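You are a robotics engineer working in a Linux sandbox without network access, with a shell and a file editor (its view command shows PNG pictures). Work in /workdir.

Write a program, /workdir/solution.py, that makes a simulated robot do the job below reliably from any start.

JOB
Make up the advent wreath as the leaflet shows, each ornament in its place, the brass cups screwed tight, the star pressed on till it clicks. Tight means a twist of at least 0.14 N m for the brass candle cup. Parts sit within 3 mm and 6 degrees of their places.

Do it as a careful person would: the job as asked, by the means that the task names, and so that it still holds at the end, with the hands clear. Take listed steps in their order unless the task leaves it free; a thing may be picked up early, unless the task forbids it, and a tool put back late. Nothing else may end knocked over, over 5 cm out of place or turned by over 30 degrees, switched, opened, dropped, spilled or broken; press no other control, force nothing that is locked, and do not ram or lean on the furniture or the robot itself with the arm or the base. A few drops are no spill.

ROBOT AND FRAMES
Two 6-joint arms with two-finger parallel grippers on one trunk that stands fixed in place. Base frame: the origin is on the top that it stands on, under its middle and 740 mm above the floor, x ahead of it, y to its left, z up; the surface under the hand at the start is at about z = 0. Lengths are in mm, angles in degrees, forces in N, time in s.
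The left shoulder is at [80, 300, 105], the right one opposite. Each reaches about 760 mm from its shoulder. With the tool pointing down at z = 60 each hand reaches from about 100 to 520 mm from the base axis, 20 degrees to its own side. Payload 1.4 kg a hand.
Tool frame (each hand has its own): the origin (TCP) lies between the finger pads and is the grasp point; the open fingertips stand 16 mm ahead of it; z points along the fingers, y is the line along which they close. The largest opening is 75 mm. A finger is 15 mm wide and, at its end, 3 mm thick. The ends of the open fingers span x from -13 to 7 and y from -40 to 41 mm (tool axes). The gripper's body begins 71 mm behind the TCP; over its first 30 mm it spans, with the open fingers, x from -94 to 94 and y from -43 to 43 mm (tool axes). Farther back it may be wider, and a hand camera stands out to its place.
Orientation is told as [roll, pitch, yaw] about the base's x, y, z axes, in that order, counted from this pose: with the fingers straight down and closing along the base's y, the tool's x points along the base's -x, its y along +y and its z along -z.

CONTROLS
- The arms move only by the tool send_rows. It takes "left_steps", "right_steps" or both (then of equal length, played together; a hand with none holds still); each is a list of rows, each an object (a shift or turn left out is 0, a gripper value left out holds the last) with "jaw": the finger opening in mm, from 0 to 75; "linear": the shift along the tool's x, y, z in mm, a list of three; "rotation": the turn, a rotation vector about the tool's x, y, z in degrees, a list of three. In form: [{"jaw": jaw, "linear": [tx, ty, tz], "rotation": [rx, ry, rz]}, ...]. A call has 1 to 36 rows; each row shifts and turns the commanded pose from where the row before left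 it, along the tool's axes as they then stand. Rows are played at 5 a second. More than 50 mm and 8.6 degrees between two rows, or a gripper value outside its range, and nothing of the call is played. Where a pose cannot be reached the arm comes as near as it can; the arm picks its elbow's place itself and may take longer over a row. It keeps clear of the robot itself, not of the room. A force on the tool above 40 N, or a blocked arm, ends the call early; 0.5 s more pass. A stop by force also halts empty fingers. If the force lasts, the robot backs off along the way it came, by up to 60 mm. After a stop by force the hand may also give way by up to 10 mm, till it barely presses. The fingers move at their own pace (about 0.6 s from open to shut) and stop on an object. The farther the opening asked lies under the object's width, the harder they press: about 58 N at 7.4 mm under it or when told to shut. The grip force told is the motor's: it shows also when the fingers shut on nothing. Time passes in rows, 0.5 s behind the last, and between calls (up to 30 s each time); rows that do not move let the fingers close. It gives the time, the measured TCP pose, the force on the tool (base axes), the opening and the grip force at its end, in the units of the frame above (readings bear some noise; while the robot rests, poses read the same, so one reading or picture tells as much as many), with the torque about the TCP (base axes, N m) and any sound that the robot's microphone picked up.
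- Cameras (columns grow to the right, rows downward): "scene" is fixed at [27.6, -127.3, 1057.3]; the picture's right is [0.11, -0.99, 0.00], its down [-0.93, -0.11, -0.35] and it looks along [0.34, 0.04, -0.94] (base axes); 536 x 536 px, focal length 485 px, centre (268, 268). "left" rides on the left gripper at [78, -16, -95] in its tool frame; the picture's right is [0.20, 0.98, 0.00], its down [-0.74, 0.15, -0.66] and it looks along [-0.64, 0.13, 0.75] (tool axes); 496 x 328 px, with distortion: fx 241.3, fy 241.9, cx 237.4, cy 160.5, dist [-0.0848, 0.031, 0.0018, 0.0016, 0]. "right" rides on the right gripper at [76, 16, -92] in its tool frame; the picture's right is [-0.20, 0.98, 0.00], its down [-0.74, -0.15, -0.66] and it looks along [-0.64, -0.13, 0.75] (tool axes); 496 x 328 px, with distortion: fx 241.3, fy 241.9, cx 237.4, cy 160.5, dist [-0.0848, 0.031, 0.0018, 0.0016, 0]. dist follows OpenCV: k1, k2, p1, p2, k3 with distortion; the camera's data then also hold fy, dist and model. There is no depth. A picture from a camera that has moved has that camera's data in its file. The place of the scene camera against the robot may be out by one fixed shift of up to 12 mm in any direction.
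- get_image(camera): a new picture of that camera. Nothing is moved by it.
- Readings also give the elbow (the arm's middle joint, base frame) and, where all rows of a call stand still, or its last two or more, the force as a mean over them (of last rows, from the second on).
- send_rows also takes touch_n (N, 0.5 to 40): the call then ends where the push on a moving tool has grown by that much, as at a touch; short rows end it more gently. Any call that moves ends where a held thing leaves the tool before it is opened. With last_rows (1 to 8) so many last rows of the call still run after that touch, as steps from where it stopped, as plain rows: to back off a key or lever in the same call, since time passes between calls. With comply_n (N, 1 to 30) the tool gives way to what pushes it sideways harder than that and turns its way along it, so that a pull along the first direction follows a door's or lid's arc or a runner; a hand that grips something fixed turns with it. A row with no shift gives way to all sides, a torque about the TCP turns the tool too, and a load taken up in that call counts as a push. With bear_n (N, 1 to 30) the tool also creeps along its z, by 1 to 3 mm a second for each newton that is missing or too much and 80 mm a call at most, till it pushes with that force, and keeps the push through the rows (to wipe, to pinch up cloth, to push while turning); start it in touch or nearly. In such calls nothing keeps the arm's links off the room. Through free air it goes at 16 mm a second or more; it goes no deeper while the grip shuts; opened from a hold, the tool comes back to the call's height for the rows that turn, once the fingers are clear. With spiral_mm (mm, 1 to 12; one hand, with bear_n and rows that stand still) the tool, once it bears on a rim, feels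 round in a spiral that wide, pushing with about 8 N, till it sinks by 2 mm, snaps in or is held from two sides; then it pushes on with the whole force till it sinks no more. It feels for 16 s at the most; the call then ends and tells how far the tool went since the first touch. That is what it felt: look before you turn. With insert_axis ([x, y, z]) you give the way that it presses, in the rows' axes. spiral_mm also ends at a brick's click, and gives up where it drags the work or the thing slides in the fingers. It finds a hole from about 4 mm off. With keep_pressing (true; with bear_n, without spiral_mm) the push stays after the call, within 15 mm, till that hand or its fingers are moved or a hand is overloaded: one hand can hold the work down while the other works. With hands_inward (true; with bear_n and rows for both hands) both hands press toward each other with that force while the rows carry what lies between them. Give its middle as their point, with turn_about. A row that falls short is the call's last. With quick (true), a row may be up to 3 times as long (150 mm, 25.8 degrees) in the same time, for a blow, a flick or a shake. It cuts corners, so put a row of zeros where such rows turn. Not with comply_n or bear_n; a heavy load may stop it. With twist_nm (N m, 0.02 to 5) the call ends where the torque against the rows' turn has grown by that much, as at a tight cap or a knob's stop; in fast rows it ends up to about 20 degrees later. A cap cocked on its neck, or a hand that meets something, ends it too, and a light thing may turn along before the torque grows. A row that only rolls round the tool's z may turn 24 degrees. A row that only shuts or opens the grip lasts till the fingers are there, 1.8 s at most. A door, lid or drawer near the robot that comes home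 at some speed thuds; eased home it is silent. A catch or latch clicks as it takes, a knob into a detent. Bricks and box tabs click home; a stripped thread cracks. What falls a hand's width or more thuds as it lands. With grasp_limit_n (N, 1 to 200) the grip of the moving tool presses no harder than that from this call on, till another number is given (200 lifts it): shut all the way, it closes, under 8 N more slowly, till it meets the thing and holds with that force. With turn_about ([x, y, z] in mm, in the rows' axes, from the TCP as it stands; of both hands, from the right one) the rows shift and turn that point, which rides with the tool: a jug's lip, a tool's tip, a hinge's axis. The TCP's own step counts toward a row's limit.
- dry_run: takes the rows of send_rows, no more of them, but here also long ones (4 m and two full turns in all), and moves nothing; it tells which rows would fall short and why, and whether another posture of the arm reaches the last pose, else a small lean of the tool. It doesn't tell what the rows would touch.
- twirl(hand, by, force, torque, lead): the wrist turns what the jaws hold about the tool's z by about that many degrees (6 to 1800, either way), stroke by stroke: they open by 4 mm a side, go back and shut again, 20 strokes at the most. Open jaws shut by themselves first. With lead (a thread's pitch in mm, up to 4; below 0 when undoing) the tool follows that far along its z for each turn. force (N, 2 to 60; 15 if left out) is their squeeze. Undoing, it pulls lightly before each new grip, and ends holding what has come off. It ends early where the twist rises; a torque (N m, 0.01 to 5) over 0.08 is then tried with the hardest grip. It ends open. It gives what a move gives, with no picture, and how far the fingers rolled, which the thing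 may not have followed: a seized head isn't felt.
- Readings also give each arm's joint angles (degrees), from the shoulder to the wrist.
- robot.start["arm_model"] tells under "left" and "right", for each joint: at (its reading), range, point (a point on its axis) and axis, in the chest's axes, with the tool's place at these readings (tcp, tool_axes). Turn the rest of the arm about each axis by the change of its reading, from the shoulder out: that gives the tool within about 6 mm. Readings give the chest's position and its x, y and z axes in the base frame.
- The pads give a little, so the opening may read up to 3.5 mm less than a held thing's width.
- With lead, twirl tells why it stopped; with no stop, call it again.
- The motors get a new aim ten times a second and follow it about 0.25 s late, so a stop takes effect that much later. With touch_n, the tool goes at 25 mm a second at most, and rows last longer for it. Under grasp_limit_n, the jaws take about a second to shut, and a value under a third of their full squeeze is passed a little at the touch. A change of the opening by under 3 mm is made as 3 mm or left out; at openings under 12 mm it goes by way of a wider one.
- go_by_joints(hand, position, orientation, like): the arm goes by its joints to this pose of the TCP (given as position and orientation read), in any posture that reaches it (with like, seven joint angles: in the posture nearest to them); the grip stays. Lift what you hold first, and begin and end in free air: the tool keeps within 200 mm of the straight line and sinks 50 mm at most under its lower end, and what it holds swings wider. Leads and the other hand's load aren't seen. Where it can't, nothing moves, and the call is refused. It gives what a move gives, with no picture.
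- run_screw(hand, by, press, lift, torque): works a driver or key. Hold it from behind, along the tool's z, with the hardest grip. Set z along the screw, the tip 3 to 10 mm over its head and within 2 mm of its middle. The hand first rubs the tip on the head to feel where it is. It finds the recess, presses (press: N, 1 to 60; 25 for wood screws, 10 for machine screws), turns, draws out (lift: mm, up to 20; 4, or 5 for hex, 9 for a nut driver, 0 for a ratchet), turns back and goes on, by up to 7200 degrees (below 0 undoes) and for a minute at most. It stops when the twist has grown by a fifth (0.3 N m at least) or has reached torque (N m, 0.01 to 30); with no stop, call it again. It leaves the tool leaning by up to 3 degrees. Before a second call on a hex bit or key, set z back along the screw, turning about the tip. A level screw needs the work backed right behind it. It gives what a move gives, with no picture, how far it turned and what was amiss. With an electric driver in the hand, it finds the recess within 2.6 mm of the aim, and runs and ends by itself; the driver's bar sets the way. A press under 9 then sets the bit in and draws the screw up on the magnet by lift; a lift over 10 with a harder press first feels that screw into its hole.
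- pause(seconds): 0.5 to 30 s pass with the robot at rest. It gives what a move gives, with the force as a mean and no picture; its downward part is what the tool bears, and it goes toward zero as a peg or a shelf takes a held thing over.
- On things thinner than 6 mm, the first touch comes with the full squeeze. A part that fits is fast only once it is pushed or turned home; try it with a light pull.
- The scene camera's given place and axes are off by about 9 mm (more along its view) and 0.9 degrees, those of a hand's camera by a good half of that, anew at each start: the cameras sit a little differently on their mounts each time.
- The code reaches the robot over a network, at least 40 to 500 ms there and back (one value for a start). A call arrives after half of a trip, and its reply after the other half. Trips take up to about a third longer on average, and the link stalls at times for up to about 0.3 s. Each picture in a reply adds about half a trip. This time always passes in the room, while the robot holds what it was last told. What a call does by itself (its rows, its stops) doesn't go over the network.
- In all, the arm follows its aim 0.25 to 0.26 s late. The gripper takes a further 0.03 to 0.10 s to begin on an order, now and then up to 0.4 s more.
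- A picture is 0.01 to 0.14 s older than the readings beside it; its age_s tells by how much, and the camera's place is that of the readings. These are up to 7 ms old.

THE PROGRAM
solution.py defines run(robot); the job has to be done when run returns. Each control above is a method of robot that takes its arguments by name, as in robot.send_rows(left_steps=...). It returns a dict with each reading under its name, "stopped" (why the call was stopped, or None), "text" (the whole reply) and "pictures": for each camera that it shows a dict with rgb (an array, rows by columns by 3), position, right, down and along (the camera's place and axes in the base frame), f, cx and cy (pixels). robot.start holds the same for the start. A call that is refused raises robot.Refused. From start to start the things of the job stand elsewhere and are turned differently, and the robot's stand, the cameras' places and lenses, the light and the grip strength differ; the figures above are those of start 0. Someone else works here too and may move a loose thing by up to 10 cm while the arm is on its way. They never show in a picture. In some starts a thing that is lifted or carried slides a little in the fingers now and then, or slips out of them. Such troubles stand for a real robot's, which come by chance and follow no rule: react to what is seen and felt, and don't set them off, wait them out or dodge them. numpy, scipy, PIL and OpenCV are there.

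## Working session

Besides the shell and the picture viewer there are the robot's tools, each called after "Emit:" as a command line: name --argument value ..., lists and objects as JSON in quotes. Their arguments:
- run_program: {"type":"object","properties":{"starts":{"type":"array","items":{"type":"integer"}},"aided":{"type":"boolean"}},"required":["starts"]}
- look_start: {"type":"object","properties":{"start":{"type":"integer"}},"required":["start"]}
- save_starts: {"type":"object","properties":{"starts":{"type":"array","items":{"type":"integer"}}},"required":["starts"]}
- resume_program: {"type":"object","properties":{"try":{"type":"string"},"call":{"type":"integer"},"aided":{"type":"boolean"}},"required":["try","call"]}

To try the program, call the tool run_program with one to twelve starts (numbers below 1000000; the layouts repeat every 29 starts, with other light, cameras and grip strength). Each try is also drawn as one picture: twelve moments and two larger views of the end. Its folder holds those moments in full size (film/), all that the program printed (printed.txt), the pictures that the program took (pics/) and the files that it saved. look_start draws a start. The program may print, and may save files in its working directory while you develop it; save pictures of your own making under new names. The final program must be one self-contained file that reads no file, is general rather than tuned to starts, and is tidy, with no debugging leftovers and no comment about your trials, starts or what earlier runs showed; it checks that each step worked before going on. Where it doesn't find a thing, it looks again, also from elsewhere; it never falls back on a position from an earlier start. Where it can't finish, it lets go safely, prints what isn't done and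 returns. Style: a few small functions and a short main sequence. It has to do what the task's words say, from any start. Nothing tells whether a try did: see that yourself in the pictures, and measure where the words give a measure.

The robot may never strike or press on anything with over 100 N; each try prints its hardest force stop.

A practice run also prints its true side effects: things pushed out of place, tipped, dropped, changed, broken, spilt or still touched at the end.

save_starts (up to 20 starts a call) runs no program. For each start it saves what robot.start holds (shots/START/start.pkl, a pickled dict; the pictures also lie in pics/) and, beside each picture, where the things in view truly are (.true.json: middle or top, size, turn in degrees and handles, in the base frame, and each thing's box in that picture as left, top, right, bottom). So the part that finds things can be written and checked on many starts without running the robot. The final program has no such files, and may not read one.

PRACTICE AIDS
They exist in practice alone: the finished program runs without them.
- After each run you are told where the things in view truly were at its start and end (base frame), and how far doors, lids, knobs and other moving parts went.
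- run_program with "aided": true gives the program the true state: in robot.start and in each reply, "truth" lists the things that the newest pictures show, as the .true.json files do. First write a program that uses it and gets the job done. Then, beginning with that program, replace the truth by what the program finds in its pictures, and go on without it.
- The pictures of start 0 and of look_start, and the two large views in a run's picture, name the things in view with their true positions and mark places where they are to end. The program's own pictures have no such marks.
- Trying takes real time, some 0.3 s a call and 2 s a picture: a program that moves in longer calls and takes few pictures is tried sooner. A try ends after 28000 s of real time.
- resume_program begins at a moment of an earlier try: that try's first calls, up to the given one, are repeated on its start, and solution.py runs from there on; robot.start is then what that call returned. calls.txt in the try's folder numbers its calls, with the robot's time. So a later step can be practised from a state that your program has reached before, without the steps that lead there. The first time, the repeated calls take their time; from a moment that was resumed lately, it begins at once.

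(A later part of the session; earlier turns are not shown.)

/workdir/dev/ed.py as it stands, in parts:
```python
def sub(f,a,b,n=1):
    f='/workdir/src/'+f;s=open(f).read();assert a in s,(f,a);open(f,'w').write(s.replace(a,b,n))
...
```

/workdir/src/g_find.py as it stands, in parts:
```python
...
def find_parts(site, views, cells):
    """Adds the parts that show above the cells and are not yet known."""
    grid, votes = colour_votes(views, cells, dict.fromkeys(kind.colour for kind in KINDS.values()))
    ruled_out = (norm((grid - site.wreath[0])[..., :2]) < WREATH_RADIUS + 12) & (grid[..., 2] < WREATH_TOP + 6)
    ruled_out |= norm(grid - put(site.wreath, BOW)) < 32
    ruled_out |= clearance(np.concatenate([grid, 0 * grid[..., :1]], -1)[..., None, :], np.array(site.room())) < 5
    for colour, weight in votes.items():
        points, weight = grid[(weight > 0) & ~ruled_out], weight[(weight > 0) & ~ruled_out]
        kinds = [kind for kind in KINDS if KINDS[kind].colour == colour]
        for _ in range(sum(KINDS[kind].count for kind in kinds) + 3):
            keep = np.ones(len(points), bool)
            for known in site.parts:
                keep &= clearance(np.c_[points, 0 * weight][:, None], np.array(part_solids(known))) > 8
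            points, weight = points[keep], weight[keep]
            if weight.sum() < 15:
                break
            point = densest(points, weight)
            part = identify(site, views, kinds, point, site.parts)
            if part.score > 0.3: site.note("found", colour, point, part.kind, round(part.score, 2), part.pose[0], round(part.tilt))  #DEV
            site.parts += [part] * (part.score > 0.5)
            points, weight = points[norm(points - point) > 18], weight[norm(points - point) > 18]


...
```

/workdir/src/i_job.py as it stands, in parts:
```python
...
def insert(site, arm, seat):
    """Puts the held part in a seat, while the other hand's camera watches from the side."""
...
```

```bash
cd /workdir; for f in hook mk ed data det plan0 crops pics offline; do echo "#### $f"; cat dev/$f.py; done; cat solution.py; ls runs | tail -40
```

```text
#### hook
"""development logging: wraps the robot, records calls and views"""
import sys,pickle,numpy as np,time
sys.path.insert(0,'/workdir/src')
np.set_printoptions(precision=2,suppress=True,linewidth=220)
LOGF=None
def say(*a):
    global LOGF
    if LOGF is None: LOGF=open('dev.txt','w')
    print(*a,file=LOGF,flush=True)
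class Rob:
    def __init__(s,robot): s._r=robot;s.start=robot.start;s.Refused=robot.Refused;s.n=0;s.truth={};s.note(robot.start);s.f=open('calls.pkl','wb');s.verbose=False
    def note(s,r):
        if 'truth' in r:
            s.all=r['truth']
            for t in r['truth']: s.truth[t['name']]=t
        if 'clock' in r: s.clock=r['clock']
    def __getattr__(s,name):
        if name=='all': raise AttributeError(name)
        def call(**k):
            r=getattr(s._r,name)(**k);s.n+=name!='dry_run';s.note(r)
            pickle.dump((s.n,name,k,{a:b for a,b in r.items() if a!='pictures'}),s.f);s.f.flush()
            if name!='get_image':
                ex={a:b for a,b in r.items() if not a.startswith(('left_','right_','chest','left joints','right joints')) and a not in('text','pictures','truth','clock') and b is not None}
                if ex or s.verbose:
                    side=k.get('hand') or ('left' if 'left_steps' in k else 'right')
                    say('   #',s.n,side,'f',r.get(side+'_ft_force'),'t',r.get(side+'_ft_torque'),'w',r.get(side+'_grip_width'),str(ex)[:170])
            return r
        return call
    def find(s,word): return [t for t in s.all if word in t['name']]
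VF=None
def keep(view,rob,tag=''):
    global VF
    if VF is None: VF=open('views.pkl','wb')
    pickle.dump(dict(n=rob.n,tag=tag,side=view.arm.side,rgb=view.rgb,pose=view.pose,joints=view.joints,width=view.width,mount=view.arm.mount,tool=view.arm.pose,focal=view.focal,middle=view.middle,dist=view.dist,truth=getattr(rob,'all',None)),VF);VF.flush()
def loadall(f):
    o=[]
    with open(f,'rb') as h:
        while True:
            try:o.append(pickle.load(h))
            except Exception:return o
NAMES={'cup':'brass candle cup','candle':'red advent candle','fir':'tall wooden fir','blue':'blue bauble pick','gold':'gold bauble pick','cone':'pine cone pick','rose':'pink rose pick','star':'tree star'}
MID=dict(cup=15,candle=50,fir=57,star=18,blue=28,gold=28,cone=31,rose=24.5)
def truth(site,part,foot=None):
    """true place (aided): measured minus true, and wreath motion"""
    rob=site.arms[0].robot
    if not hasattr(rob,'all'): return ''
    W=rob.truth.get('wreath base')
    if W is None: return ''
    a=np.radians(W['yaw']+90);c=np.array(W['centre'],float)+[8.7*np.cos(a),8.7*np.sin(a),0]
    if not hasattr(site,'w0'): site.w0=c,W['yaw'],np.r_[site.middle[:2]-c[:2],0]
    m=part.pose[0]+part.pose[1][:,2]*MID[part.kind];ts=[t for t in rob.all if t['name']==NAMES[part.kind]]
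    d=c-site.w0[0];ws=' WREATH %s %s'%(d[:2].round(),W['yaw']-site.w0[1]) if np.linalg.norm(d)>1.5 or abs(W['yaw']-site.w0[1])>1 else ''
    if not ts: return '| unseen'+ws
    t=min(ts,key=lambda t:np.linalg.norm(t['centre']+site.w0[2]-m))
    return '| err %s tilt %s foot %s yaw %s'%((m-t['centre']-site.w0[2]).round(),t.get('tilt'),t['foot_top_z'][0],t['yaw'])+ws
def checkpoint(site):
    rob=site.arms[0].robot;keepers=[(a.robot,a.reply,a.blind.masks) for a in site.arms]
    for a in site.arms: a.robot=a.reply=a.blind.masks=None
    pickle.dump(site,open(f'site{rob.n}.pkl','wb'))
    for a,k in zip(site.arms,keepers): a.robot,a.reply,a.blind.masks=k
    say('checkpoint',rob.n,'clock',rob.clock,'cpu %.0f'%time.process_time())
def restore(robot,run,n):
    import glob
    site=pickle.load(open(glob.glob(f'/workdir/runs/{run}*/site{n}.pkl')[0],'rb'));rob=Rob(robot);rob.n=n
    for a in site.arms: a.robot=rob;a.reply=robot.start
    return site
#### mk
"""writes the development stub: mk.py [RUN CALL]"""
import sys
body="i_job.run(Rob(robot))"
if len(sys.argv)>2: body=f"site=restore(robot,'{sys.argv[1]}',{sys.argv[2]});[setattr(p,'score',getattr(p,'score',1.)) for p in site.parts];i_job.work(site);i_job.withdraw(site)"
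open('/workdir/solution.py','w').write(f"""import sys;sys.path.insert(0,'/workdir/dev')
from hook import *
import i_job,traceback
def run(robot):
    try: {body}
    except Exception: say(traceback.format_exc())
""")
#### ed
def sub(f,a,b,n=1):
    f='/workdir/src/'+f;s=open(f).read();assert a in s,(f,a);open(f,'w').write(s.replace(a,b,n))
def cut(f,a,b,new):
    """replace from marker a up to (not including) marker b"""
    f='/workdir/src/'+f;s=open(f).read();i=s.index(a);j=s.index(b,i+1) if b else len(s);open(f,'w').write(s[:i]+new+s[j:])
#### data
"""recorded surveys, for offline tests"""
import sys;sys.path.insert(0,'/workdir/dev')
from hook import *
from f_site import *
from crops import mkview,crop,overlay
from tile import tile
from exp import NAMES
import glob
def layouts(): return sorted(int(f.split('start')[1]) for f in glob.glob('/workdir/runs/02[678]_start*'))
def load(n,cls=None):
    run=glob.glob(f'/workdir/runs/02[678]_start{n}')[0]
    st=pickle.load(open(glob.glob(run+'/state*.pkl')[0],'rb'));cls=cls or Site;s=cls.__new__(cls);s.arms=[]
    for d in st.pop('arms'):
        a=Arm.__new__(Arm);r=d.pop('root',None);a.__dict__.update(d);s.arms.append(a)
        if r is not None: a.base=(r,LEVEL);a.read_base=(d['read_root'],LEVEL);a.flex=np.zeros(6);a.tips=None
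    s.__dict__.update(st);s.views=[]
    for d in loadall(run+'/views.pkl'):
        v=mkview(d);v.arm=s.arms[d['side']=='right'];v.tag=d['tag'];s.views.append(v)
    W0=[t for t in s.truth if t['name']=='wreath base'][0];c0=np.array(W0['centre'])+spin(2,W0['yaw']+90)@[8.7,0,0];s.shift=np.r_[s.wreath[0][:2]-c0[:2],0]
    return s
#### det
import sys;sys.path.insert(0,'/workdir/dev')
from data import *
from g_find import *
import os
PASSES=1
def detect(n,verbose=False):
    s=load(n);s.middle=s.wreath[0]*[1,1,0]
    for a in s.arms: a.load=None
    s.parts=[];s.boards=[];s.note=(print if verbose else lambda *a:0);V=[v for v in s.views if v.tag=='survey'];t0=time.time()
    cells=table_cells(s,35)
    L=[v for v in s.views if v.tag=='learn']
    for v in s.views: v.joints=v.d['joints']
    L=[v for v in L if match_marks(v,0,25)]
    for a in s.arms: a.tips=find_fingertips([v for v in L if v.arm is a])
    w0=s.wreath[0];s.wreath=wreath_pose(*calibrate(s.arms,L,np.r_[w0[:2],0]));s.shift+=s.wreath[0]-w0;print('rms %.2f'%calibrate.rms,end=' ')
    for v in V: v.pose=compose(forward(v.arm.base,v.joints+v.arm.error(v.joints)),v.arm.mount)
    for k in range(PASSES):
        s.parts=[];s.boards=[]
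        for a in s.arms:
            own=[v for v in V if v.arm is a];take_stock(s,a,own,cells[(cells[:,1]-s.wreath[0][1])*a.sign>120])
        if k<PASSES-1: w0=s.wreath[0];tie_in(s,L,V);s.shift+=s.wreath[0]-w0;print('rms %.2f'%calibrate.rms,sum(len(v.marks[0]) for v in V),end=' ')
    for v in s.views: v.masks=None
    pickle.dump((s.wreath,s.parts,s.boards,[(a.offsets,a.flex,a.mount,a.base) for a in s.arms]),open(f'/tmp/site{n}.pkl','wb'))
    s.V=V;s.cpu=time.time()-t0;return s
if __name__=='__main__':
  for n in eval(sys.argv[1]):
    s=detect(n,len(sys.argv)>2);print('==',n,'%.0fs'%s.cpu,'missing',s.missing())
    mid=dict(cup=15,candle=50,fir=57,star=18,blue=28,gold=28,cone=31,rose=24.5);A=[];B=[];T=[]
    for p in s.parts:
        c=put(p.pose,mid[p.kind]*UP);ts=[t for t in s.truth if t['name']==NAMES[p.kind]]
        if not ts: print('no truth',p.kind);continue
        t=min(ts,key=lambda t:norm(t['centre']-c+s.shift));A.append(c);B.append(t['centre']);T.append((p,t))
    A,B=np.array(A),np.array(B);e=A-B-s.shift;c=np.c_[-B[:,1]+s.wreath[0][1],B[:,0]-s.wreath[0][0]];ok=norm(e)<25;a=(e[ok,:2]*c[ok]).sum()/(c[ok]**2).sum();e[:,:2]-=a*c
    print('rms',np.sqrt((e**2).mean(0)).round(1),end=' ');print(' '.join('%s[%.0f %.0f %.0f|%d/%d %.2f]'%(p.kind[:4],*d,p.tilt,t['tilt'],p.score)+('<%d>'%wrap(bearing(p.pose[1][:,0])-t['yaw']-np.degrees(a),180) if p.kind=='star' else '') for (p,t),d in zip(T,e) if norm(d)>3.5 or p.score<.75 or abs(p.tilt-t['tilt'])>4 or p.kind=='star'),end='')
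    for b in s.boards:
        t=[t for t in s.truth if t['name']==b.kind]
        if t: d=b.pose[0]-t[0]['centre']-s.shift;print('  ',b.kind,(d[:2]-a*np.array([-b.pose[0][1]+s.wreath[0][1],b.pose[0][0]-s.wreath[0][0]])).round(),round(bearing(b.pose[1][:,0])-t[0]['yaw']-90-np.degrees(a),1),end='')
    print()
#### plan0
import sys;sys.path.insert(0,'/workdir/dev')
from data import *
from h_grasp import *
STEPS=[('cup',7),('cup',5),('cup',1),('cup',3),('fir',8),('star',8),('blue',2),('cone',0),('rose',4),('gold',6),('candle',7),('candle',5),('candle',1),('candle',3)]
class FArm(Arm):
    q=HOME
def site_of(n):
    w,parts,boards,arms=pickle.load(open(f'/tmp/site{n}.pkl','rb'));s=Site.__new__(Site);s.wreath=w;s.middle=w[0]*[1,1,0];s.parts=parts;s.boards=boards;s.unseen=False;s.arms=[]
    for side,d in zip(('left','right'),arms):
        a=FArm.__new__(FArm);a.side=side;a.sign=1 if side=='left' else -1;a.offsets,a.flex,a.mount,a.base=d;a.load=None;a.width=75;s.arms.append(a)
    return s
def lean_of(w): return np.degrees(np.arctan2(-w.hold[1][2,0],-w.hold[1][2,2]))
if __name__=='__main__':
  for n in eval(sys.argv[1]):
    s=site_of(n);t=time.time();print(n,s.wreath[0][:2].round(),end=' ')
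    for k,seat in STEPS:
        pl=seated(s,k,seat);print('%s%d'%(k[:3],seat),end='')
        for _ in range(3):
            try: w,to=plan_way(s,[p for p in s.parts if p.kind==k and p.seat is None],pl)
            except Trouble as e: print(' FAIL',end=' ');break
            print(':%s%.0f/%.0f%s'%(w.arm.side[0],lean_of(w),w.spare,'*'*GRIPS[k].index(w.grip)),end='');w.part.pose=to.pose
            if to is pl: w.part.seat=seat;print(end=' ');break
            print('>%s'%to.core[:2].round(),end='')
    print('%.0fs'%(time.time()-t))
#### crops
import sys;sys.path.insert(0,'/workdir/dev')
from hook import *
from b_arm import *
from tile import tile
def mkview(d):
    v=View(dict(rgb=d['rgb'],f=d['focal'][0],fy=d['focal'][1],cx=d['middle'][0]+.5,cy=d['middle'][1]+.5,dist=d['dist']),d['pose']);v.d=d;v.width=d['width'];v.covered=hand_mask(v,d['mount'],d['width']);return v
def crop(v,P,half,size=360):
    uv=v.project(np.array(P,float));r=half*241/norm(np.array(P)-v.pose[0]);s=size/(2*r)
    M=np.array([[-s,0,size/2+s*uv[0]],[0,-s,size/2+s*uv[1]]])
    return cv2.warpAffine(v.rgb[:,:,::-1],M,(size,size),flags=cv2.INTER_CUBIC),M
if __name__=='__main__':
    ims=[];lab=[]
    for d in loadall(sys.argv[1]):
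        ts=[t for t in d['truth'] if d['tag'] in t['name']]
        if not ts: continue
        t=min(ts,key=lambda t:norm(np.array(t['centre'])[:2]-d['tool'][0][:2]))
        if sum(l.startswith(d['tag']) for l in lab)>=3:continue
        ims.append(crop(mkview(d),t['centre'],max(t['size'])*.72,330)[0]);lab.append(d['tag']+str(d['n']))
    tile(ims,6,'/workdir/view/a.png',lab)
def overlay(v,shape,pose,half,mid,size=330):
    from d_shapes import outline,edge_points
    im,M=crop(v,pose[0]+pose[1][:,2]*mid,half,size);T=lambda p:tuple(np.round((M@[p[0],p[1],1])*16).astype(int))
    for i,P,px,n in outline(v,shape,pose):
        for p in px: cv2.circle(im,T(p),10,(255,255,0),-1,cv2.LINE_AA,4)
    for p in edge_points(v,shape,pose,3)[1]: cv2.circle(im,T(p),10,(255,0,255),-1,cv2.LINE_AA,4)
    return im
#### pics
from crops import *
D=loadall(sys.argv[1]+'/views.pkl');sel=eval(sys.argv[2]) if len(sys.argv)>2 else range(len(D));cols=int(sys.argv[3]) if len(sys.argv)>3 else 3;s=float(sys.argv[4]) if len(sys.argv)>4 else 1
tile([cv2.resize(D[i]['rgb'][::-1,::-1,::-1],None,fx=s,fy=s,interpolation=cv2.INTER_CUBIC if s>=1 else cv2.INTER_AREA) for i in sel],cols,'/workdir/view/a.png',[f"{i} {D[i]['tag']} #{D[i]['n']}" for i in sel])
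#### offline
"""scenes from truth, for offline tests"""
import sys;sys.path.insert(0,'/workdir/dev')
from hook import *
import json,glob
def things(n):
    out={}
    for f in sorted(glob.glob(f'/workdir/shots/{n}/pics/*.true.json')):
        for t in json.load(open(f))['things']: out[t['name'],tuple(t['centre'])]=t
    return list(out.values())
if __name__=='__main__':
    for n in range(29):
        T=things(n);w=[t for t in T if 'wreath' in t['name']][0]
        print(n,w['centre'][:2],w['yaw'],[(t['name'][:4],[round(a-b) for a,b in zip(t['centre'][:2],w['centre'])],t['yaw']) for t in T if 'board' in t['name']],len(T))
import sys;sys.path.insert(0,'/workdir/dev')
from hook import *
import i_job,traceback
def run(robot):
    try: site=restore(robot,'027_start6',138);[setattr(p,'score',getattr(p,'score',1.)) for p in site.parts];i_job.work(site);i_job.withdraw(site)
    except Exception: say(traceback.format_exc())
002_start1
004_start0
005_start10
005_start21
005_start4
006_start1
006_start21
006_start23
007_start21
008_start33
008_start50
009_start50
010_start21
011_start21
012_start21
013_start21
014_start21
015_start21
016_start21
017_start21
018_start21
019_start21
020_start21
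021_start21
022_start21
023_start21
024_start21
025_start21
026_start0
026_start1
026_start14
026_start17
026_start2
026_start23
026_start24
026_start25
026_start5
026_start6
027_start1
027_start6
```

```bash
cd /workdir; python - <<'E'
import sys;sys.path.insert(0,'dev')
from ed import *
sub('g_find.py',"            site.parts += [part] * (part.score > 0.5)\n","            if part.score > 0.5:\n                site.parts.append(part)\n")
E
sed -i 's/02\[678\]_start/026_start/g' dev/data.py
export OMP_NUM_THREADS=1
(python dev/det.py "layouts()[:5]" > /tmp/d1.txt 2>&1 &) ; python dev/det.py "layouts()[5:]" > /tmp/d2.txt 2>&1; sleep 5; cat /tmp/d1.txt /tmp/d2.txt
```

```text
rms 0.55 == 0 15s missing []
rms [1.2 0.8 1.6] star[-2 -2 4|89/97 0.89]<0>   candle board [-1. -1.] 0.2   trimmings board [-1. -1.] -0.2
rms 0.61 == 1 15s missing []
rms [2.  0.8 1. ] star[-2 -1 3|87/90 0.95]<0>   candle board [-2. -0.] 0.0   trimmings board [-2. -1.] 0.0
rms 0.55 == 2 13s missing []
rms [0.8 0.7 0.9] star[-1 -2 1|113/114 0.91]<-1> cone[-1 -1 1|0/0 0.59]   candle board [-1.  0.] 0.0   trimmings board [-1. -1.] -0.1
rms 0.54 == 5 14s missing []
rms [2.  1.3 1.1] star[-2 -2 1|92/90 0.92]<0> rose[1 -0 1|0/0 0.75] cone[6 4 -3|75/0 0.72] cand[0 0 1|0/0 0.61]   candle board [ 0. -0.] 0.1   trimmings board [-1. -1.] -0.1
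rms 0.56 == 6 19s missing []
rms [0.3 0.6 0.9] star[-0 -1 0|0/0 0.92]<0> cone[0 -1 0|0/0 0.75]   candle board [-0.  0.] 0.0   trimmings board [-1. -0.] 0.3
rms 0.69 == 14 15s missing []
rms [1.2 1.3 1.5] star[1 -0 1|93/97 0.94]<0> fir[-4 -1 4|0/0 0.79] cone[1 -3 -3|0/0 0.72]   candle board [-0.  1.] -0.3   trimmings board [-0. -1.] -0.4
rms 0.48 == 17 16s missing []
rms [1.  0.8 1.3] star[0 -1 1|97/97 0.93]<0>   candle board [-1.  1.] -0.1   trimmings board [-1. -1.] -0.1
rms 0.68 == 23 15s missing []
rms [0.7 0.6 1.3] star[-0 -1 0|115/114 0.97]<0>   candle board [-0.  0.] 0.5   trimmings board [-1. -1.] -0.2
rms 0.60 == 24 16s missing []
rms [1.2 1.1 1. ] cup[-1 2 1|30/35 0.97] star[-1 -0 0|94/97 0.93]<0> cone[-0 0 0|0/0 0.73] blue[-2 -0 -0|0/0 0.69]   candle board [-1.  1.] 0.0   trimmings board [-2. -0.] -0.3
rms 0.58 == 25 27s missing []
rms [1.2 0.9 1.7] star[-1 -1 4|93/97 0.97]<0>   candle board [-1.  1.] -0.1   trimmings board [-1. -1.] -0.1
```

Emit:
resume_program --try "027_start6" --call 138 --aided true

```text
start 6: the program ran to its end; ended at 738 s after 196 calls; force stops 0; side effects: none; picture: runs/028_start6/film.png
truly, at the start (base frame, mm): wreath base middle [281.0, -87.0, 21.0], turned -87.0 degrees; red advent candle middle [355.0, 235.0, 58.0], turned -90.0 degrees; red advent candle middle [355.0, 185.0, 58.0], turned -90.0 degrees; red advent candle middle [355.0, 135.0, 58.0], turned -90.0 degrees; red advent candle middle [355.0, 85.0, 58.0], turned -90.0 degrees; pink rose pick middle [267.0, -435.0, 33.0], turned -86.0 degrees; gold bauble pick middle [447.0, -283.0, 28.0], turned 136.0 degrees; pine cone pick middle [353.0, -501.0, 39.0], turned -42.0 degrees; blue bauble pick middle [443.0, -498.0, 28.0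], turned -44.0 degrees; tall wooden fir middle [438.0, -358.0, 57.0], turned 110.0 degrees; brass candle cup middle [157.0, 147.0, 15.0], turned 62.0 degrees; brass candle cup middle [275.0, 185.0, 23.0], turned -90.0 degrees; brass candle cup middle [271.0, 267.0, 23.0], turned 7.0 degrees; brass candle cup middle [446.0, 105.0, 15.0], turned -74.0 degrees; tree star middle [349.0, -442.0, 26.0], turned -86.0 degrees; trimmings board middle [306.0, -406.0, 13.0], turned -86.0 degrees
truly, at the end (base frame, mm): wreath base middle [281.0, -93.0, 21.0], turned -91.0 degrees; red advent candle middle [355.0, 235.0, 58.0], turned -90.0 degrees; red advent candle middle [355.0, 185.0, 58.0], turned -90.0 degrees; red advent candle middle [355.0, 135.0, 58.0], turned -90.0 degrees; red advent candle middle [355.0, 85.0, 58.0], turned -90.0 degrees; gold bauble pick middle [447.0, -283.0, 28.0], turned 136.0 degrees; pine cone pick middle [353.0, -501.0, 39.0], turned -42.0 degrees; blue bauble pick middle [443.0, -498.0, 28.0], turned -44.0 degrees; tall wooden fir middle [438.0, -358.0, 57.0], turned 110.0 degrees; brass candle cup middle [341.0, -147.0, 51.0], turned -47.0 degrees; brass candle cup middle [275.0, 185.0, 23.0], turned -90.0 degrees; brass candle cup middle [271.0, 267.0, 23.0], turned 7.0 degrees; brass candle cup middle [446.0, 105.0, 15.0], turned -74.0 degrees; trimmings board middle [306.0, -406.0, 13.0], turned -86.0 degrees; advent wreath leaflet middle [583.0, -120.0, 133.0], turned -90.0 degrees; candle board middle [315.0, 160.0, 13.0], turned -90.0 degrees
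```

```bash
cd /workdir; ls runs/028_start6; cat runs/028_start6/dev.txt; cat runs/028_start6/printed.txt
```

```text
calls.pkl
calls.txt
dev.txt
film
film.png
pics
printed.txt
site245.pkl
site300.pkl
solution.py
views.pkl
[138] take cup right [ 159.05 -528.5     0.76] 0 grip 0 spare 20 lean 12
[140]   seen [-0.28 -1.24  1.21] 0 0.99 1.0 | err [ 4. -2.  2.] tilt 0 foot 0.0 yaw -78.0
[145]   held [-1.17  0.06 -2.2 ] 0.7 0.99 26.0 | err [ 4. -2.  2.] tilt 0 foot 29.0 yaw -78.0
[146] insert cup 7 right [ 31.07  12.47 100.73  55.93  -0.77  -2.69] watched True
[149]   obs [-1.78  1.53 13.34] tilt 2.3 held [ 0.79  0.26 -0.47] fix [ 0.38 -0.49  1.63] [-0.17 -0.23  0.37] [4, 7] like 0.97 | err [-0.  1.  0.] tilt 1 foot 51.0 yaw 22.0
[154]   obs [0.39 0.18 0.18] tilt 1.1 held [-0.12  0.    0.54] fix [ 0.18 -0.29  1.  ] [ 0.26 -0.3   0.95] [4, 7] like 0.99 | err [0. 1. 0.] tilt 0 foot 38.0 yaw 26.0
[159]   confirm cup [0.33 0.44 0.45] tilt 1.7 fix [-0.2   0.33  1.46] [ 0.58 -0.34  1.02] [4, 7] like 0.98 | err [0. 1. 0.] tilt 0 foot 38.0 yaw 26.0
[160] screw right 5.0 204
[162]   confirm cup [0.19 0.55 0.61] tilt 2.0 fix [-0.57  0.1   0.17] [6] like 1.00 | err [0. 1. 1.] tilt 0 foot 38.0 yaw 26.0
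   # 165 right f [4.5, 2.3, 1.7] t [-0.14, 0.32, 0.06] w 25.3 {'right hand out of reach, approached as far as the arm can': 'row 22 (row 22: joint 6 at its end (1 is at the shoulder); short by 1.0 mm and 6.0 degrees)'}
    twist 0.02
   # 167 right f [4.1, 3.4, 0.4] t [-0.25, 0.33, 0.03] w 25.3 {'right hand out of reach, approached as far as the arm can': 'row 1 (row 1: joint 6 at its end (1 is at the shoulder); short by 5.0 mm and 2.0 degrees)'}
    twist 0.03
   # 168 right f [3.3, 4.0, 1.3] t [-0.25, 0.13, 0.02] w 25.3 {'right hand out of reach, approached as far as the arm can': 'row 1 (row 1: joint 6 at its end (1 is at the shoulder); short by 5.0 mm and 7.0 degrees)'}
    twist 0.02
   # 169 right f [3.0, 2.6, 0.5] t [-0.2, 0.11, 0.01] w 25.3 {'right hand out of reach, approached as far as the arm can': 'row 1 (row 1: joint 6 at its end (1 is at the shoulder); short by 3.0 mm and 5.0 degrees)'}
    twist 0.01
   # 170 right f [2.6, 3.4, 0.6] t [-0.19, -0.04, -0.02] w 25.3 {'right hand out of reach, approached as far as the arm can': 'row 1 (row 1: joint 6 at its end (1 is at the shoulder); short by 3.0 mm and 6.0 degrees)'}
    twist -0.02
   # 171 right f [3.4, 2.3, 1.2] t [-0.24, 0.31, 0.03] w 25.3 {'right hand out of reach, approached as far as the arm can': 'row 1 (row 1: joint 6 at its end (1 is at the shoulder); short by 4.0 mm and 8.0 degrees)'}
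    twist 0.03
   # 172 right f [3.8, 2.9, 1.6] t [-0.24, 0.31, 0.02] w 25.3 {'right hand out of reach, approached as far as the arm can': 'row 1 (row 1: joint 6 at its end (1 is at the shoulder); short by 3.0 mm and 6.0 degrees)'}
    twist 0.02
   # 173 right f [3.7, 2.7, 0.4] t [-0.21, 0.02, -0.02] w 25.3 {'right hand out of reach, approached as far as the arm can': 'row 1 (row 1: joint 6 at its end (1 is at the shoulder); short by 3.0 mm and 7.0 degrees)'}
    twist -0.02
   # 174 right f [0.9, 2.9, -0.1] t [-0.18, -0.21, -0.02] w 25.3 {'right hand out of reach, approached as far as the arm can': 'row 1 (row 1: joint 6 at its end (1 is at the shoulder); short by 2.0 mm and 8.0 degrees)'}
    twist -0.02
[174]   stroke 0 [ 0.46 -1.84 -0.3 ] -0.02 None False | err [0. 1. 1.] tilt 0 foot 38.0 yaw -94.0
   # 180 right f [3.4, 1.8, -0.6] t [0.0, -0.03, 0.1] w 26.4 {'right hand out of reach, approached as far as the arm can': 'row 22 (row 22: joint 6 at its end (1 is at the shoulder); short by 1.0 mm and 6.0 degrees)'}
   # 181 right f [4.3, 4.3, 0.5] t [-0.18, 0.26, 0.08] w 26.4 {'right hand out of reach, approached as far as the arm can': 'row 1 (row 1: joint 6 at its end (1 is at the shoulder); short by 5.0 mm and 2.0 degrees)'}
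    twist 0.08
   # 182 right f [4.0, 4.0, -1.3] t [-0.18, 0.28, 0.1] w 26.4 {'right hand out of reach, approached as far as the arm can': 'row 1 (row 1: joint 6 at its end (1 is at the shoulder); short by 5.0 mm and 4.0 degrees)'}
    twist 0.1
   # 183 right f [4.1, 4.4, -0.7] t [-0.19, 0.25, 0.02] w 26.4 {'right hand out of reach, approached as far as the arm can': 'row 1 (row 1: joint 6 at its end (1 is at the shoulder); short by 6.0 mm and 7.0 degrees)'}
    twist 0.02
   # 184 right f [3.0, 5.2, -1.8] t [-0.18, 0.14, 0.03] w 26.4 {'right hand out of reach, approached as far as the arm can': 'row 1 (row 1: joint 6 at its end (1 is at the shoulder); short by 2.0 mm and 5.0 degrees)'}
    twist 0.03
   # 185 right f [6.4, 7.8, -0.5] t [-0.17, 0.18, 0.08] w 26.4 {'right hand out of reach, approached as far as the arm can': 'row 1 (row 1: joint 6 at its end (1 is at the shoulder); short by 2.0 mm and 6.0 degrees)'}
    twist 0.08
   # 186 right f [2.9, 6.2, -1.2] t [-0.22, 0.21, 0.04] w 26.4 {'right hand out of reach, approached as far as the arm can': 'row 1 (row 1: joint 6 at its end (1 is at the shoulder); short by 2.0 mm and 8.0 degrees)'}
    twist 0.04
   # 187 right f [2.8, 6.4, -1.4] t [-0.18, -0.02, 0.02] w 26.4 {'right hand out of reach, approached as far as the arm can': 'row 1 (row 1: joint 6 at its end (1 is at the shoulder); short by 1.0 mm and 6.0 degrees)'}
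    twist 0.02
   # 188 right f [2.3, 6.8, -1.9] t [-0.21, 0.1, 0.08] w 26.4 {'right hand out of reach, approached as far as the arm can': 'row 1 (row 1: joint 6 at its end (1 is at the shoulder); short by 2.0 mm and 7.0 degrees)'}
    twist 0.08
   # 189 right f [2.4, 6.5, -2.0] t [-0.19, 0.03, 0.01] w 26.4 {'right hand out of reach, approached as far as the arm can': 'row 1 (row 1: joint 6 at its end (1 is at the shoulder); short by 2.0 mm and 8.0 degrees)'}
    twist 0.01
[189]   stroke 207 [-0.01  0.21 -0.44] 0.01 None False | err [0. 1. 2.] tilt 0 foot 37.0 yaw 142.0
   # 195 right f [6.4, 8.5, -2.6] t [-0.12, 0.24, 0.1] w 25.3 {'right hand out of reach, approached as far as the arm can': 'row 22 (row 22: joint 6 at its end (1 is at the shoulder); short by 1.0 mm and 6.0 degrees)'}
   # 196 right f [2.8, 6.6, -4.4] t [0.07, 0.19, 0.05] w 25.3 {'right hand out of reach, approached as far as the arm can': 'row 1 (row 1: joint 6 at its end (1 is at the shoulder); short by 17.0 mm and 6.0 degrees)'}
    twist 0.05
   # 197 right f [4.9, 10.4, -4.2] t [-0.12, 0.21, 0.1] w 25.3 {'right hand out of reach, approached as far as the arm can': 'row 1 (row 1: joint 6 at its end (1 is at the shoulder); short by 8.0 mm and 4.0 degrees)'}
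    twist 0.1
   # 198 right f [3.5, 8.4, -5.0] t [-0.03, 0.0, 0.12] w 25.3 {'right hand out of reach, approached as far as the arm can': 'row 1 (row 1: joint 6 at its end (1 is at the shoulder); short by 8.0 mm and 5.0 degrees)'}
    twist 0.12
   # 199 right f [3.6, 9.7, -3.4] t [-0.05, -0.01, 0.04] w 25.3 {'right hand out of reach, approached as far as the arm can': 'row 1 (row 1: joint 6 at its end (1 is at the shoulder); short by 8.0 mm and 6.0 degrees)'}
    twist 0.04
   # 200 right f [6.3, 10.6, -3.3] t [-0.01, 0.0, 0.01] w 25.3 {'right hand out of reach, approached as far as the arm can': 'row 1 (row 1: joint 6 at its end (1 is at the shoulder); short by 8.0 mm and 8.0 degrees)'}
    twist 0.01
   # 201 right f [5.1, 11.7, -3.7] t [-0.12, 0.02, 0.0] w 25.3 {'right hand out of reach, approached as far as the arm can': 'row 1 (row 1: joint 6 at its end (1 is at the shoulder); short by 5.0 mm and 6.0 degrees)'}
    twist 0.0
   # 202 right f [4.6, 11.7, -2.4] t [-0.11, 0.09, 0.02] w 25.1 {'right hand out of reach, approached as far as the arm can': 'row 1 (row 1: joint 6 at its end (1 is at the shoulder); short by 5.0 mm and 7.0 degrees)'}
    twist 0.02
   # 203 right f [2.8, 10.6, -4.8] t [-0.04, -0.11, 0.0] w 25.1 {'right hand out of reach, approached as far as the arm can': 'row 1 (row 1: joint 6 at its end (1 is at the shoulder); short by 5.0 mm and 8.0 degrees)'}
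    twist 0.0
   # 204 right f [5.1, 12.7, -3.5] t [-0.17, -0.12, -0.08] w 25.1 {'right hand out of reach, approached as far as the arm can': 'row 1 (row 1: joint 6 at its end (1 is at the shoulder); short by 3.0 mm and 6.0 degrees)'}
    twist -0.08
[204]   stroke 414 [-1.69  2.41 -0.73] -0.08 None False | err [2. 6. 2.] tilt 0 foot 37.0 yaw 48.0 WREATH [ 0. -3.] -2.0
   # 207 right f [-2.4, -1.2, -0.5] t [0.07, -0.05, -0.04] w 37.2 {'right hand out of reach, approached as far as the arm can': 'row 1 (row 1: joint 6 at its end (1 is at the shoulder); short by 7.0 mm and 3.0 degrees)'}
[207] TROUBLE ('cup', 7) the right arm did not arrive: out of reach
[230] found gold [264.12 271.04  20.53] cup 0.99 [262.78 271.     8.4 ] 0
[230] found gold [268.17 189.6   23.8 ] cup 0.94 [267.91 188.76   8.03] 0
[230] found gold [439.17 111.81  16.06] cup 0.98 [439.85 110.52  -0.85] 0
[230] found red [346.58 238.47  83.86] candle 0.86 [347.3 239.3   8.7] 0
[230] found red [349.07 189.72  38.17] candle 0.86 [347.96 189.32   8.17] 0
[230] found red [346.59 136.81  79.63] candle 0.82 [348.56 139.23   8.27] 0
[230] found red [354.17  89.64  40.05] candle 0.85 [348.87  89.17   8.36] 0
[245] found gold [ 348.28 -438.76   22.52] star 0.91 [ 348.27 -438.07    9.79] 0
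[245] found gold [ 444.87 -277.69   40.82] gold 0.93 [ 444.4  -277.84    1.3 ] 0
[245] found green [ 438.24 -356.15   29.1 ] fir 0.84 [ 435.64 -352.7     1.33] 0
[245] found blue [ 444.14 -492.45   41.42] blue 0.69 [ 443.35 -493.63    0.61] 0
[245] found cone [ 353.68 -497.03   39.37] cone 0.62 [ 353.72 -496.55    8.62] 0
[245] found pink [ 267.33 -429.48   44.53] rose 0.89 [ 266.73 -429.72    7.22] 0
checkpoint 245 clock 522.8 cpu 26
[245] screw right 5.0 204
[247]   confirm cup [-0.1   0.78 -0.84] tilt 2.3 fix [-2.43 -5.36  0.42] [6] like 1.00 | err [2. 7. 0.] tilt 0 foot 37.0 yaw 37.0 WREATH [ 0. -3.] -2.0
   # 250 right f [4.0, 1.9, 0.6] t [-0.06, -0.02, 0.07] w 25.3 {'right hand out of reach, approached as far as the arm can': 'row 21 (row 21: joint 6 at its end (1 is at the shoulder); short by 1.0 mm and 3.0 degrees)'}
   # 251 right f [4.4, 2.8, 1.4] t [-0.21, 0.16, 0.09] w 25.3 {'right hand out of reach, approached as far as the arm can': 'row 1 (row 1: joint 6 at its end (1 is at the shoulder); short by 8.0 mm and 4.0 degrees)'}
    twist 0.09
   # 252 right f [4.2, 2.9, 0.6] t [-0.19, 0.18, 0.06] w 25.3 {'right hand out of reach, approached as far as the arm can': 'row 1 (row 1: joint 6 at its end (1 is at the shoulder); short by 8.0 mm and 7.0 degrees)'}
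    twist 0.06
   # 253 right f [4.0, 4.3, 0.3] t [-0.13, 0.0, 0.03] w 25.3 {'right hand out of reach, approached as far as the arm can': 'row 1 (row 1: joint 6 at its end (1 is at the shoulder); short by 4.0 mm and 5.0 degrees)'}
    twist 0.03
   # 254 right f [2.9, 4.6, -0.4] t [-0.19, -0.03, 0.06] w 25.3 {'right hand out of reach, approached as far as the arm can': 'row 1 (row 1: joint 6 at its end (1 is at the shoulder); short by 4.0 mm and 6.0 degrees)'}
    twist 0.06
   # 255 right f [4.1, 5.4, 1.5] t [-0.2, -0.07, 0.03] w 25.3 {'right hand out of reach, approached as far as the arm can': 'row 1 (row 1: joint 6 at its end (1 is at the shoulder); short by 3.0 mm and 7.0 degrees)'}
    twist 0.03
   # 256 right f [5.3, 6.1, 0.5] t [-0.24, 0.02, 0.03] w 25.3 {'right hand out of reach, approached as far as the arm can': 'row 1 (row 1: joint 6 at its end (1 is at the shoulder); short by 2.0 mm and 6.0 degrees)'}
    twist 0.03
   # 257 right f [3.3, 5.2, 0.3] t [-0.19, -0.03, 0.03] w 25.3 {'right hand out of reach, approached as far as the arm can': 'row 1 (row 1: joint 6 at its end (1 is at the shoulder); short by 2.0 mm and 7.0 degrees)'}
    twist 0.03
   # 258 right f [2.8, 5.8, -0.4] t [-0.25, -0.02, 0.05] w 25.3 {'right hand out of reach, approached as far as the arm can': 'row 1 (row 1: joint 6 at its end (1 is at the shoulder); short by 3.0 mm and 8.0 degrees)'}
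    twist 0.05
   # 259 right f [2.8, 6.8, 0.8] t [-0.21, -0.16, 0.01] w 25.3 {'right hand out of reach, approached as far as the arm can': 'row 1 (row 1: joint 6 at its end (1 is at the shoulder); short by 2.0 mm and 6.0 degrees)'}
    twist 0.01
[259]   stroke 0 [ 0.41  0.19 -3.47] 0.01 None False | err [2. 7. 0.] tilt 0 foot 37.0 yaw -93.0 WREATH [ 0. -3.] -2.0
   # 262 right f [-1.3, -0.6, -1.7] t [0.05, -0.04, 0.05] w 37.4 {'right hand out of reach, approached as far as the arm can': 'row 1 (row 1: joint 6 at its end (1 is at the shoulder); short by 4.0 mm and 1.0 degrees)'}
[262] TROUBLE ('cup', 7) the right arm did not arrive: out of reach
[285] found gold [263.51 271.38  19.81] cup 1.0 [262.92 271.22   8.92] 0
[285] found gold [267.23 190.08  20.84] cup 0.99 [268.   188.96   8.34] 0
[285] found gold [439.78 113.96  16.67] cup 0.97 [440.11 111.1   -0.51] 0
[285] found red [348.1  240.15  84.23] candle 0.86 [347.58 239.65   8.9 ] 0
[285] found red [347.44 189.75  85.69] candle 0.86 [347.82 189.54   8.51] 0
[285] found red [350.7  139.6   57.29] candle 0.84 [348.02 139.5    9.3 ] 0
[285] found red [354.94  86.66  51.38] candle 0.8 [349.17  89.35   8.14] 0
[300] found gold [ 349.33 -438.26   22.19] star 0.97 [ 348.59 -437.95    9.14] 0
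[300] found gold [ 446.55 -277.52   36.84] gold 0.92 [ 445.09 -277.61    0.09] 0
[300] found green [ 434.28 -353.42   35.55] fir 0.84 [ 436.55 -353.17   -0.1 ] 0
[300] found blue [ 442.95 -493.18   40.64] blue 0.74 [ 443.57 -493.4     1.18] 0
[300] found cone [ 355.06 -495.22   33.51] cone 0.65 [ 353.48 -497.16    8.71] 0
[300] found pink [ 267.26 -429.31   44.75] rose 0.88 [ 266.61 -429.87    7.39] 0
checkpoint 300 clock 655.9 cpu 46
[300] screw right 5.0 204
[302]   confirm cup [-0.08  0.71 -1.42] tilt 2.0 fix [-2.72 -5.09  0.45] [6] like 1.00 | err [ 2.  7. -0.] tilt 0 foot 37.0 yaw -93.0 WREATH [ 0. -3.] -2.0
   # 305 right f [5.3, 1.3, -0.1] t [-0.04, 0.46, 0.09] w 26.4 {'right hand out of reach, approached as far as the arm can': 'row 22 (row 22: joint 6 at its end (1 is at the shoulder); short by 1.0 mm and 6.0 degrees)'}
   # 306 right f [5.4, 3.3, 0.6] t [-0.17, 0.38, 0.06] w 26.4 {'right hand out of reach, approached as far as the arm can': 'row 1 (row 1: joint 6 at its end (1 is at the shoulder); short by 8.0 mm and 3.0 degrees)'}
    twist 0.06
   # 307 right f [5.1, 3.7, -0.5] t [-0.13, 0.4, 0.09] w 26.4 {'right hand out of reach, approached as far as the arm can': 'row 1 (row 1: joint 6 at its end (1 is at the shoulder); short by 9.0 mm and 6.0 degrees)'}
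    twist 0.09
   # 308 right f [5.3, 4.7, 1.0] t [-0.12, 0.23, 0.07] w 26.4 {'right hand out of reach, approached as far as the arm can': 'row 1 (row 1: joint 6 at its end (1 is at the shoulder); short by 4.0 mm and 4.0 degrees)'}
    twist 0.07
   # 309 right f [3.8, 4.4, -0.1] t [-0.19, 0.13, 0.06] w 26.4 {'right hand out of reach, approached as far as the arm can': 'row 1 (row 1: joint 6 at its end (1 is at the shoulder); short by 4.0 mm and 6.0 degrees)'}
    twist 0.06
   # 310 right f [3.9, 4.0, -0.3] t [-0.15, 0.27, 0.03] w 26.4 {'right hand out of reach, approached as far as the arm can': 'row 1 (row 1: joint 6 at its end (1 is at the shoulder); short by 4.0 mm and 7.0 degrees)'}
    twist 0.03
   # 311 right f [3.3, 4.2, 0.4] t [-0.19, 0.16, 0.05] w 26.4 {'right hand out of reach, approached as far as the arm can': 'row 1 (row 1: joint 6 at its end (1 is at the shoulder); short by 3.0 mm and 6.0 degrees)'}
    twist 0.05
   # 312 right f [3.4, 5.7, -0.2] t [-0.13, 0.14, 0.02] w 26.4 {'right hand out of reach, approached as far as the arm can': 'row 1 (row 1: joint 6 at its end (1 is at the shoulder); short by 3.0 mm and 6.0 degrees)'}
    twist 0.02
   # 313 right f [4.2, 6.1, -0.1] t [-0.18, 0.08, 0.03] w 26.4 {'right hand out of reach, approached as far as the arm can': 'row 1 (row 1: joint 6 at its end (1 is at the shoulder); short by 2.0 mm and 7.0 degrees)'}
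    twist 0.03
   # 314 right f [-2.0, 4.3, 0.2] t [-0.13, -0.02, 0.07] w 26.4 {'right hand out of reach, approached as far as the arm can': 'row 1 (row 1: joint 6 at its end (1 is at the shoulder); short by 2.0 mm and 6.0 degrees)'}
    twist 0.07
[314]   stroke 0 [-0.02  1.29 -3.06] 0.07 None False | err [2. 7. 1.] tilt 0 foot 36.0 yaw 139.0 WREATH [ 0. -3.] -2.0
   # 320 right f [5.2, 7.5, -2.7] t [-0.01, 0.03, 0.07] w 26.0 {'right hand out of reach, approached as far as the arm can': 'row 22 (row 22: joint 6 at its end (1 is at the shoulder); short by 1.0 mm and 5.0 degrees)'}
   # 321 right f [2.9, 7.7, -4.1] t [0.13, 0.2, 0.07] w 26.0 {'right hand out of reach, approached as far as the arm can': 'row 1 (row 1: joint 6 at its end (1 is at the shoulder); short by 16.0 mm and 5.0 degrees)'}
    twist 0.07
   # 322 right f [5.0, 9.4, -4.7] t [-0.1, 0.13, 0.05] w 26.0 {'right hand out of reach, approached as far as the arm can': 'row 1 (row 1: joint 6 at its end (1 is at the shoulder); short by 18.0 mm and 7.0 degrees)'}
    twist 0.05
   # 323 right f [5.2, 10.8, -3.6] t [0.02, 0.08, 0.03] w 26.0 {'right hand out of reach, approached as far as the arm can': 'row 1 (row 1: joint 6 at its end (1 is at the shoulder); short by 8.0 mm and 5.0 degrees)'}
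    twist 0.03
   # 324 right f [3.4, 10.3, -4.8] t [-0.04, 0.06, 0.08] w 26.0 {'right hand out of reach, approached as far as the arm can': 'row 1 (row 1: joint 6 at its end (1 is at the shoulder); short by 8.0 mm and 6.0 degrees)'}
    twist 0.08
   # 325 right f [4.3, 10.7, -4.0] t [-0.05, 0.06, 0.02] w 26.0 {'right hand out of reach, approached as far as the arm can': 'row 1 (row 1: joint 6 at its end (1 is at the shoulder); short by 8.0 mm and 7.0 degrees)'}
    twist 0.02
   # 326 right f [5.6, 12.3, -3.1] t [-0.02, 0.0, -0.05] w 26.0 {'right hand out of reach, approached as far as the arm can': 'row 1 (row 1: joint 6 at its end (1 is at the shoulder); short by 5.0 mm and 6.0 degrees)'}
    twist -0.05
   # 327 right f [5.0, 10.6, -2.8] t [-0.05, 0.16, 0.03] w 25.7 {'right hand out of reach, approached as far as the arm can': 'row 1 (row 1: joint 6 at its end (1 is at the shoulder); short by 5.0 mm and 7.0 degrees)'}
    twist 0.03
   # 328 right f [2.2, 10.1, -4.8] t [-0.01, 0.04, 0.0] w 25.7 {'right hand out of reach, approached as far as the arm can': 'row 1 (row 1: joint 6 at its end (1 is at the shoulder); short by 4.0 mm and 7.0 degrees)'}
    twist 0.0
   # 329 right f [3.1, 10.6, -4.2] t [-0.02, 0.03, 0.02] w 25.7 {'right hand out of reach, approached as far as the arm can': 'row 1 (row 1: joint 6 at its end (1 is at the shoulder); short by 3.0 mm and 6.0 degrees)'}
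    twist 0.02
[329]   stroke 207 [-1.49  5.01 -3.03] 0.02 None False | err [ 4. 11.  1.] tilt 0 foot 36.0 yaw 26.0 WREATH [ 0. -6.] -4.0
[334] TROUBLE ('cup', 7) the fingers closed to 0.0 mm instead of 26
Traceback (most recent call last):
  File "solution.py", line 5, in run
    try: site=restore(robot,'027_start6',138);[setattr(p,'score',getattr(p,'score',1.)) for p in site.parts];i_job.work(site);i_job.withdraw(site)
                                                                                                             ~~~~~~~~~~^^^^^^
  File "/workdir/src/i_job.py", line 369, in work
    do_step(site, *todo[0])
    ~~~~~~~^^^^^^^^^^^^^^^^
  File "/workdir/src/i_job.py", line 331, in do_step
    MAKE_FAST[kind](site, site.in_seat(kind, seat))
    ~~~~~~~~~~~~~~~^^^^^^^^^^^^^^^^^^^^^^^^^^^^^^^^
  File "/workdir/src/i_job.py", line 248, in screw
    close_on(arm, CUP_GRIP)
    ~~~~~~~~^^^^^^^^^^^^^^^
  File "/workdir/src/i_job.py", line 8, in close_on
    raise Trouble(f"the fingers closed to {arm.width} mm instead of {grip.width}")
a_geometry.Trouble: the fingers closed to 0.0 mm instead of 26
```

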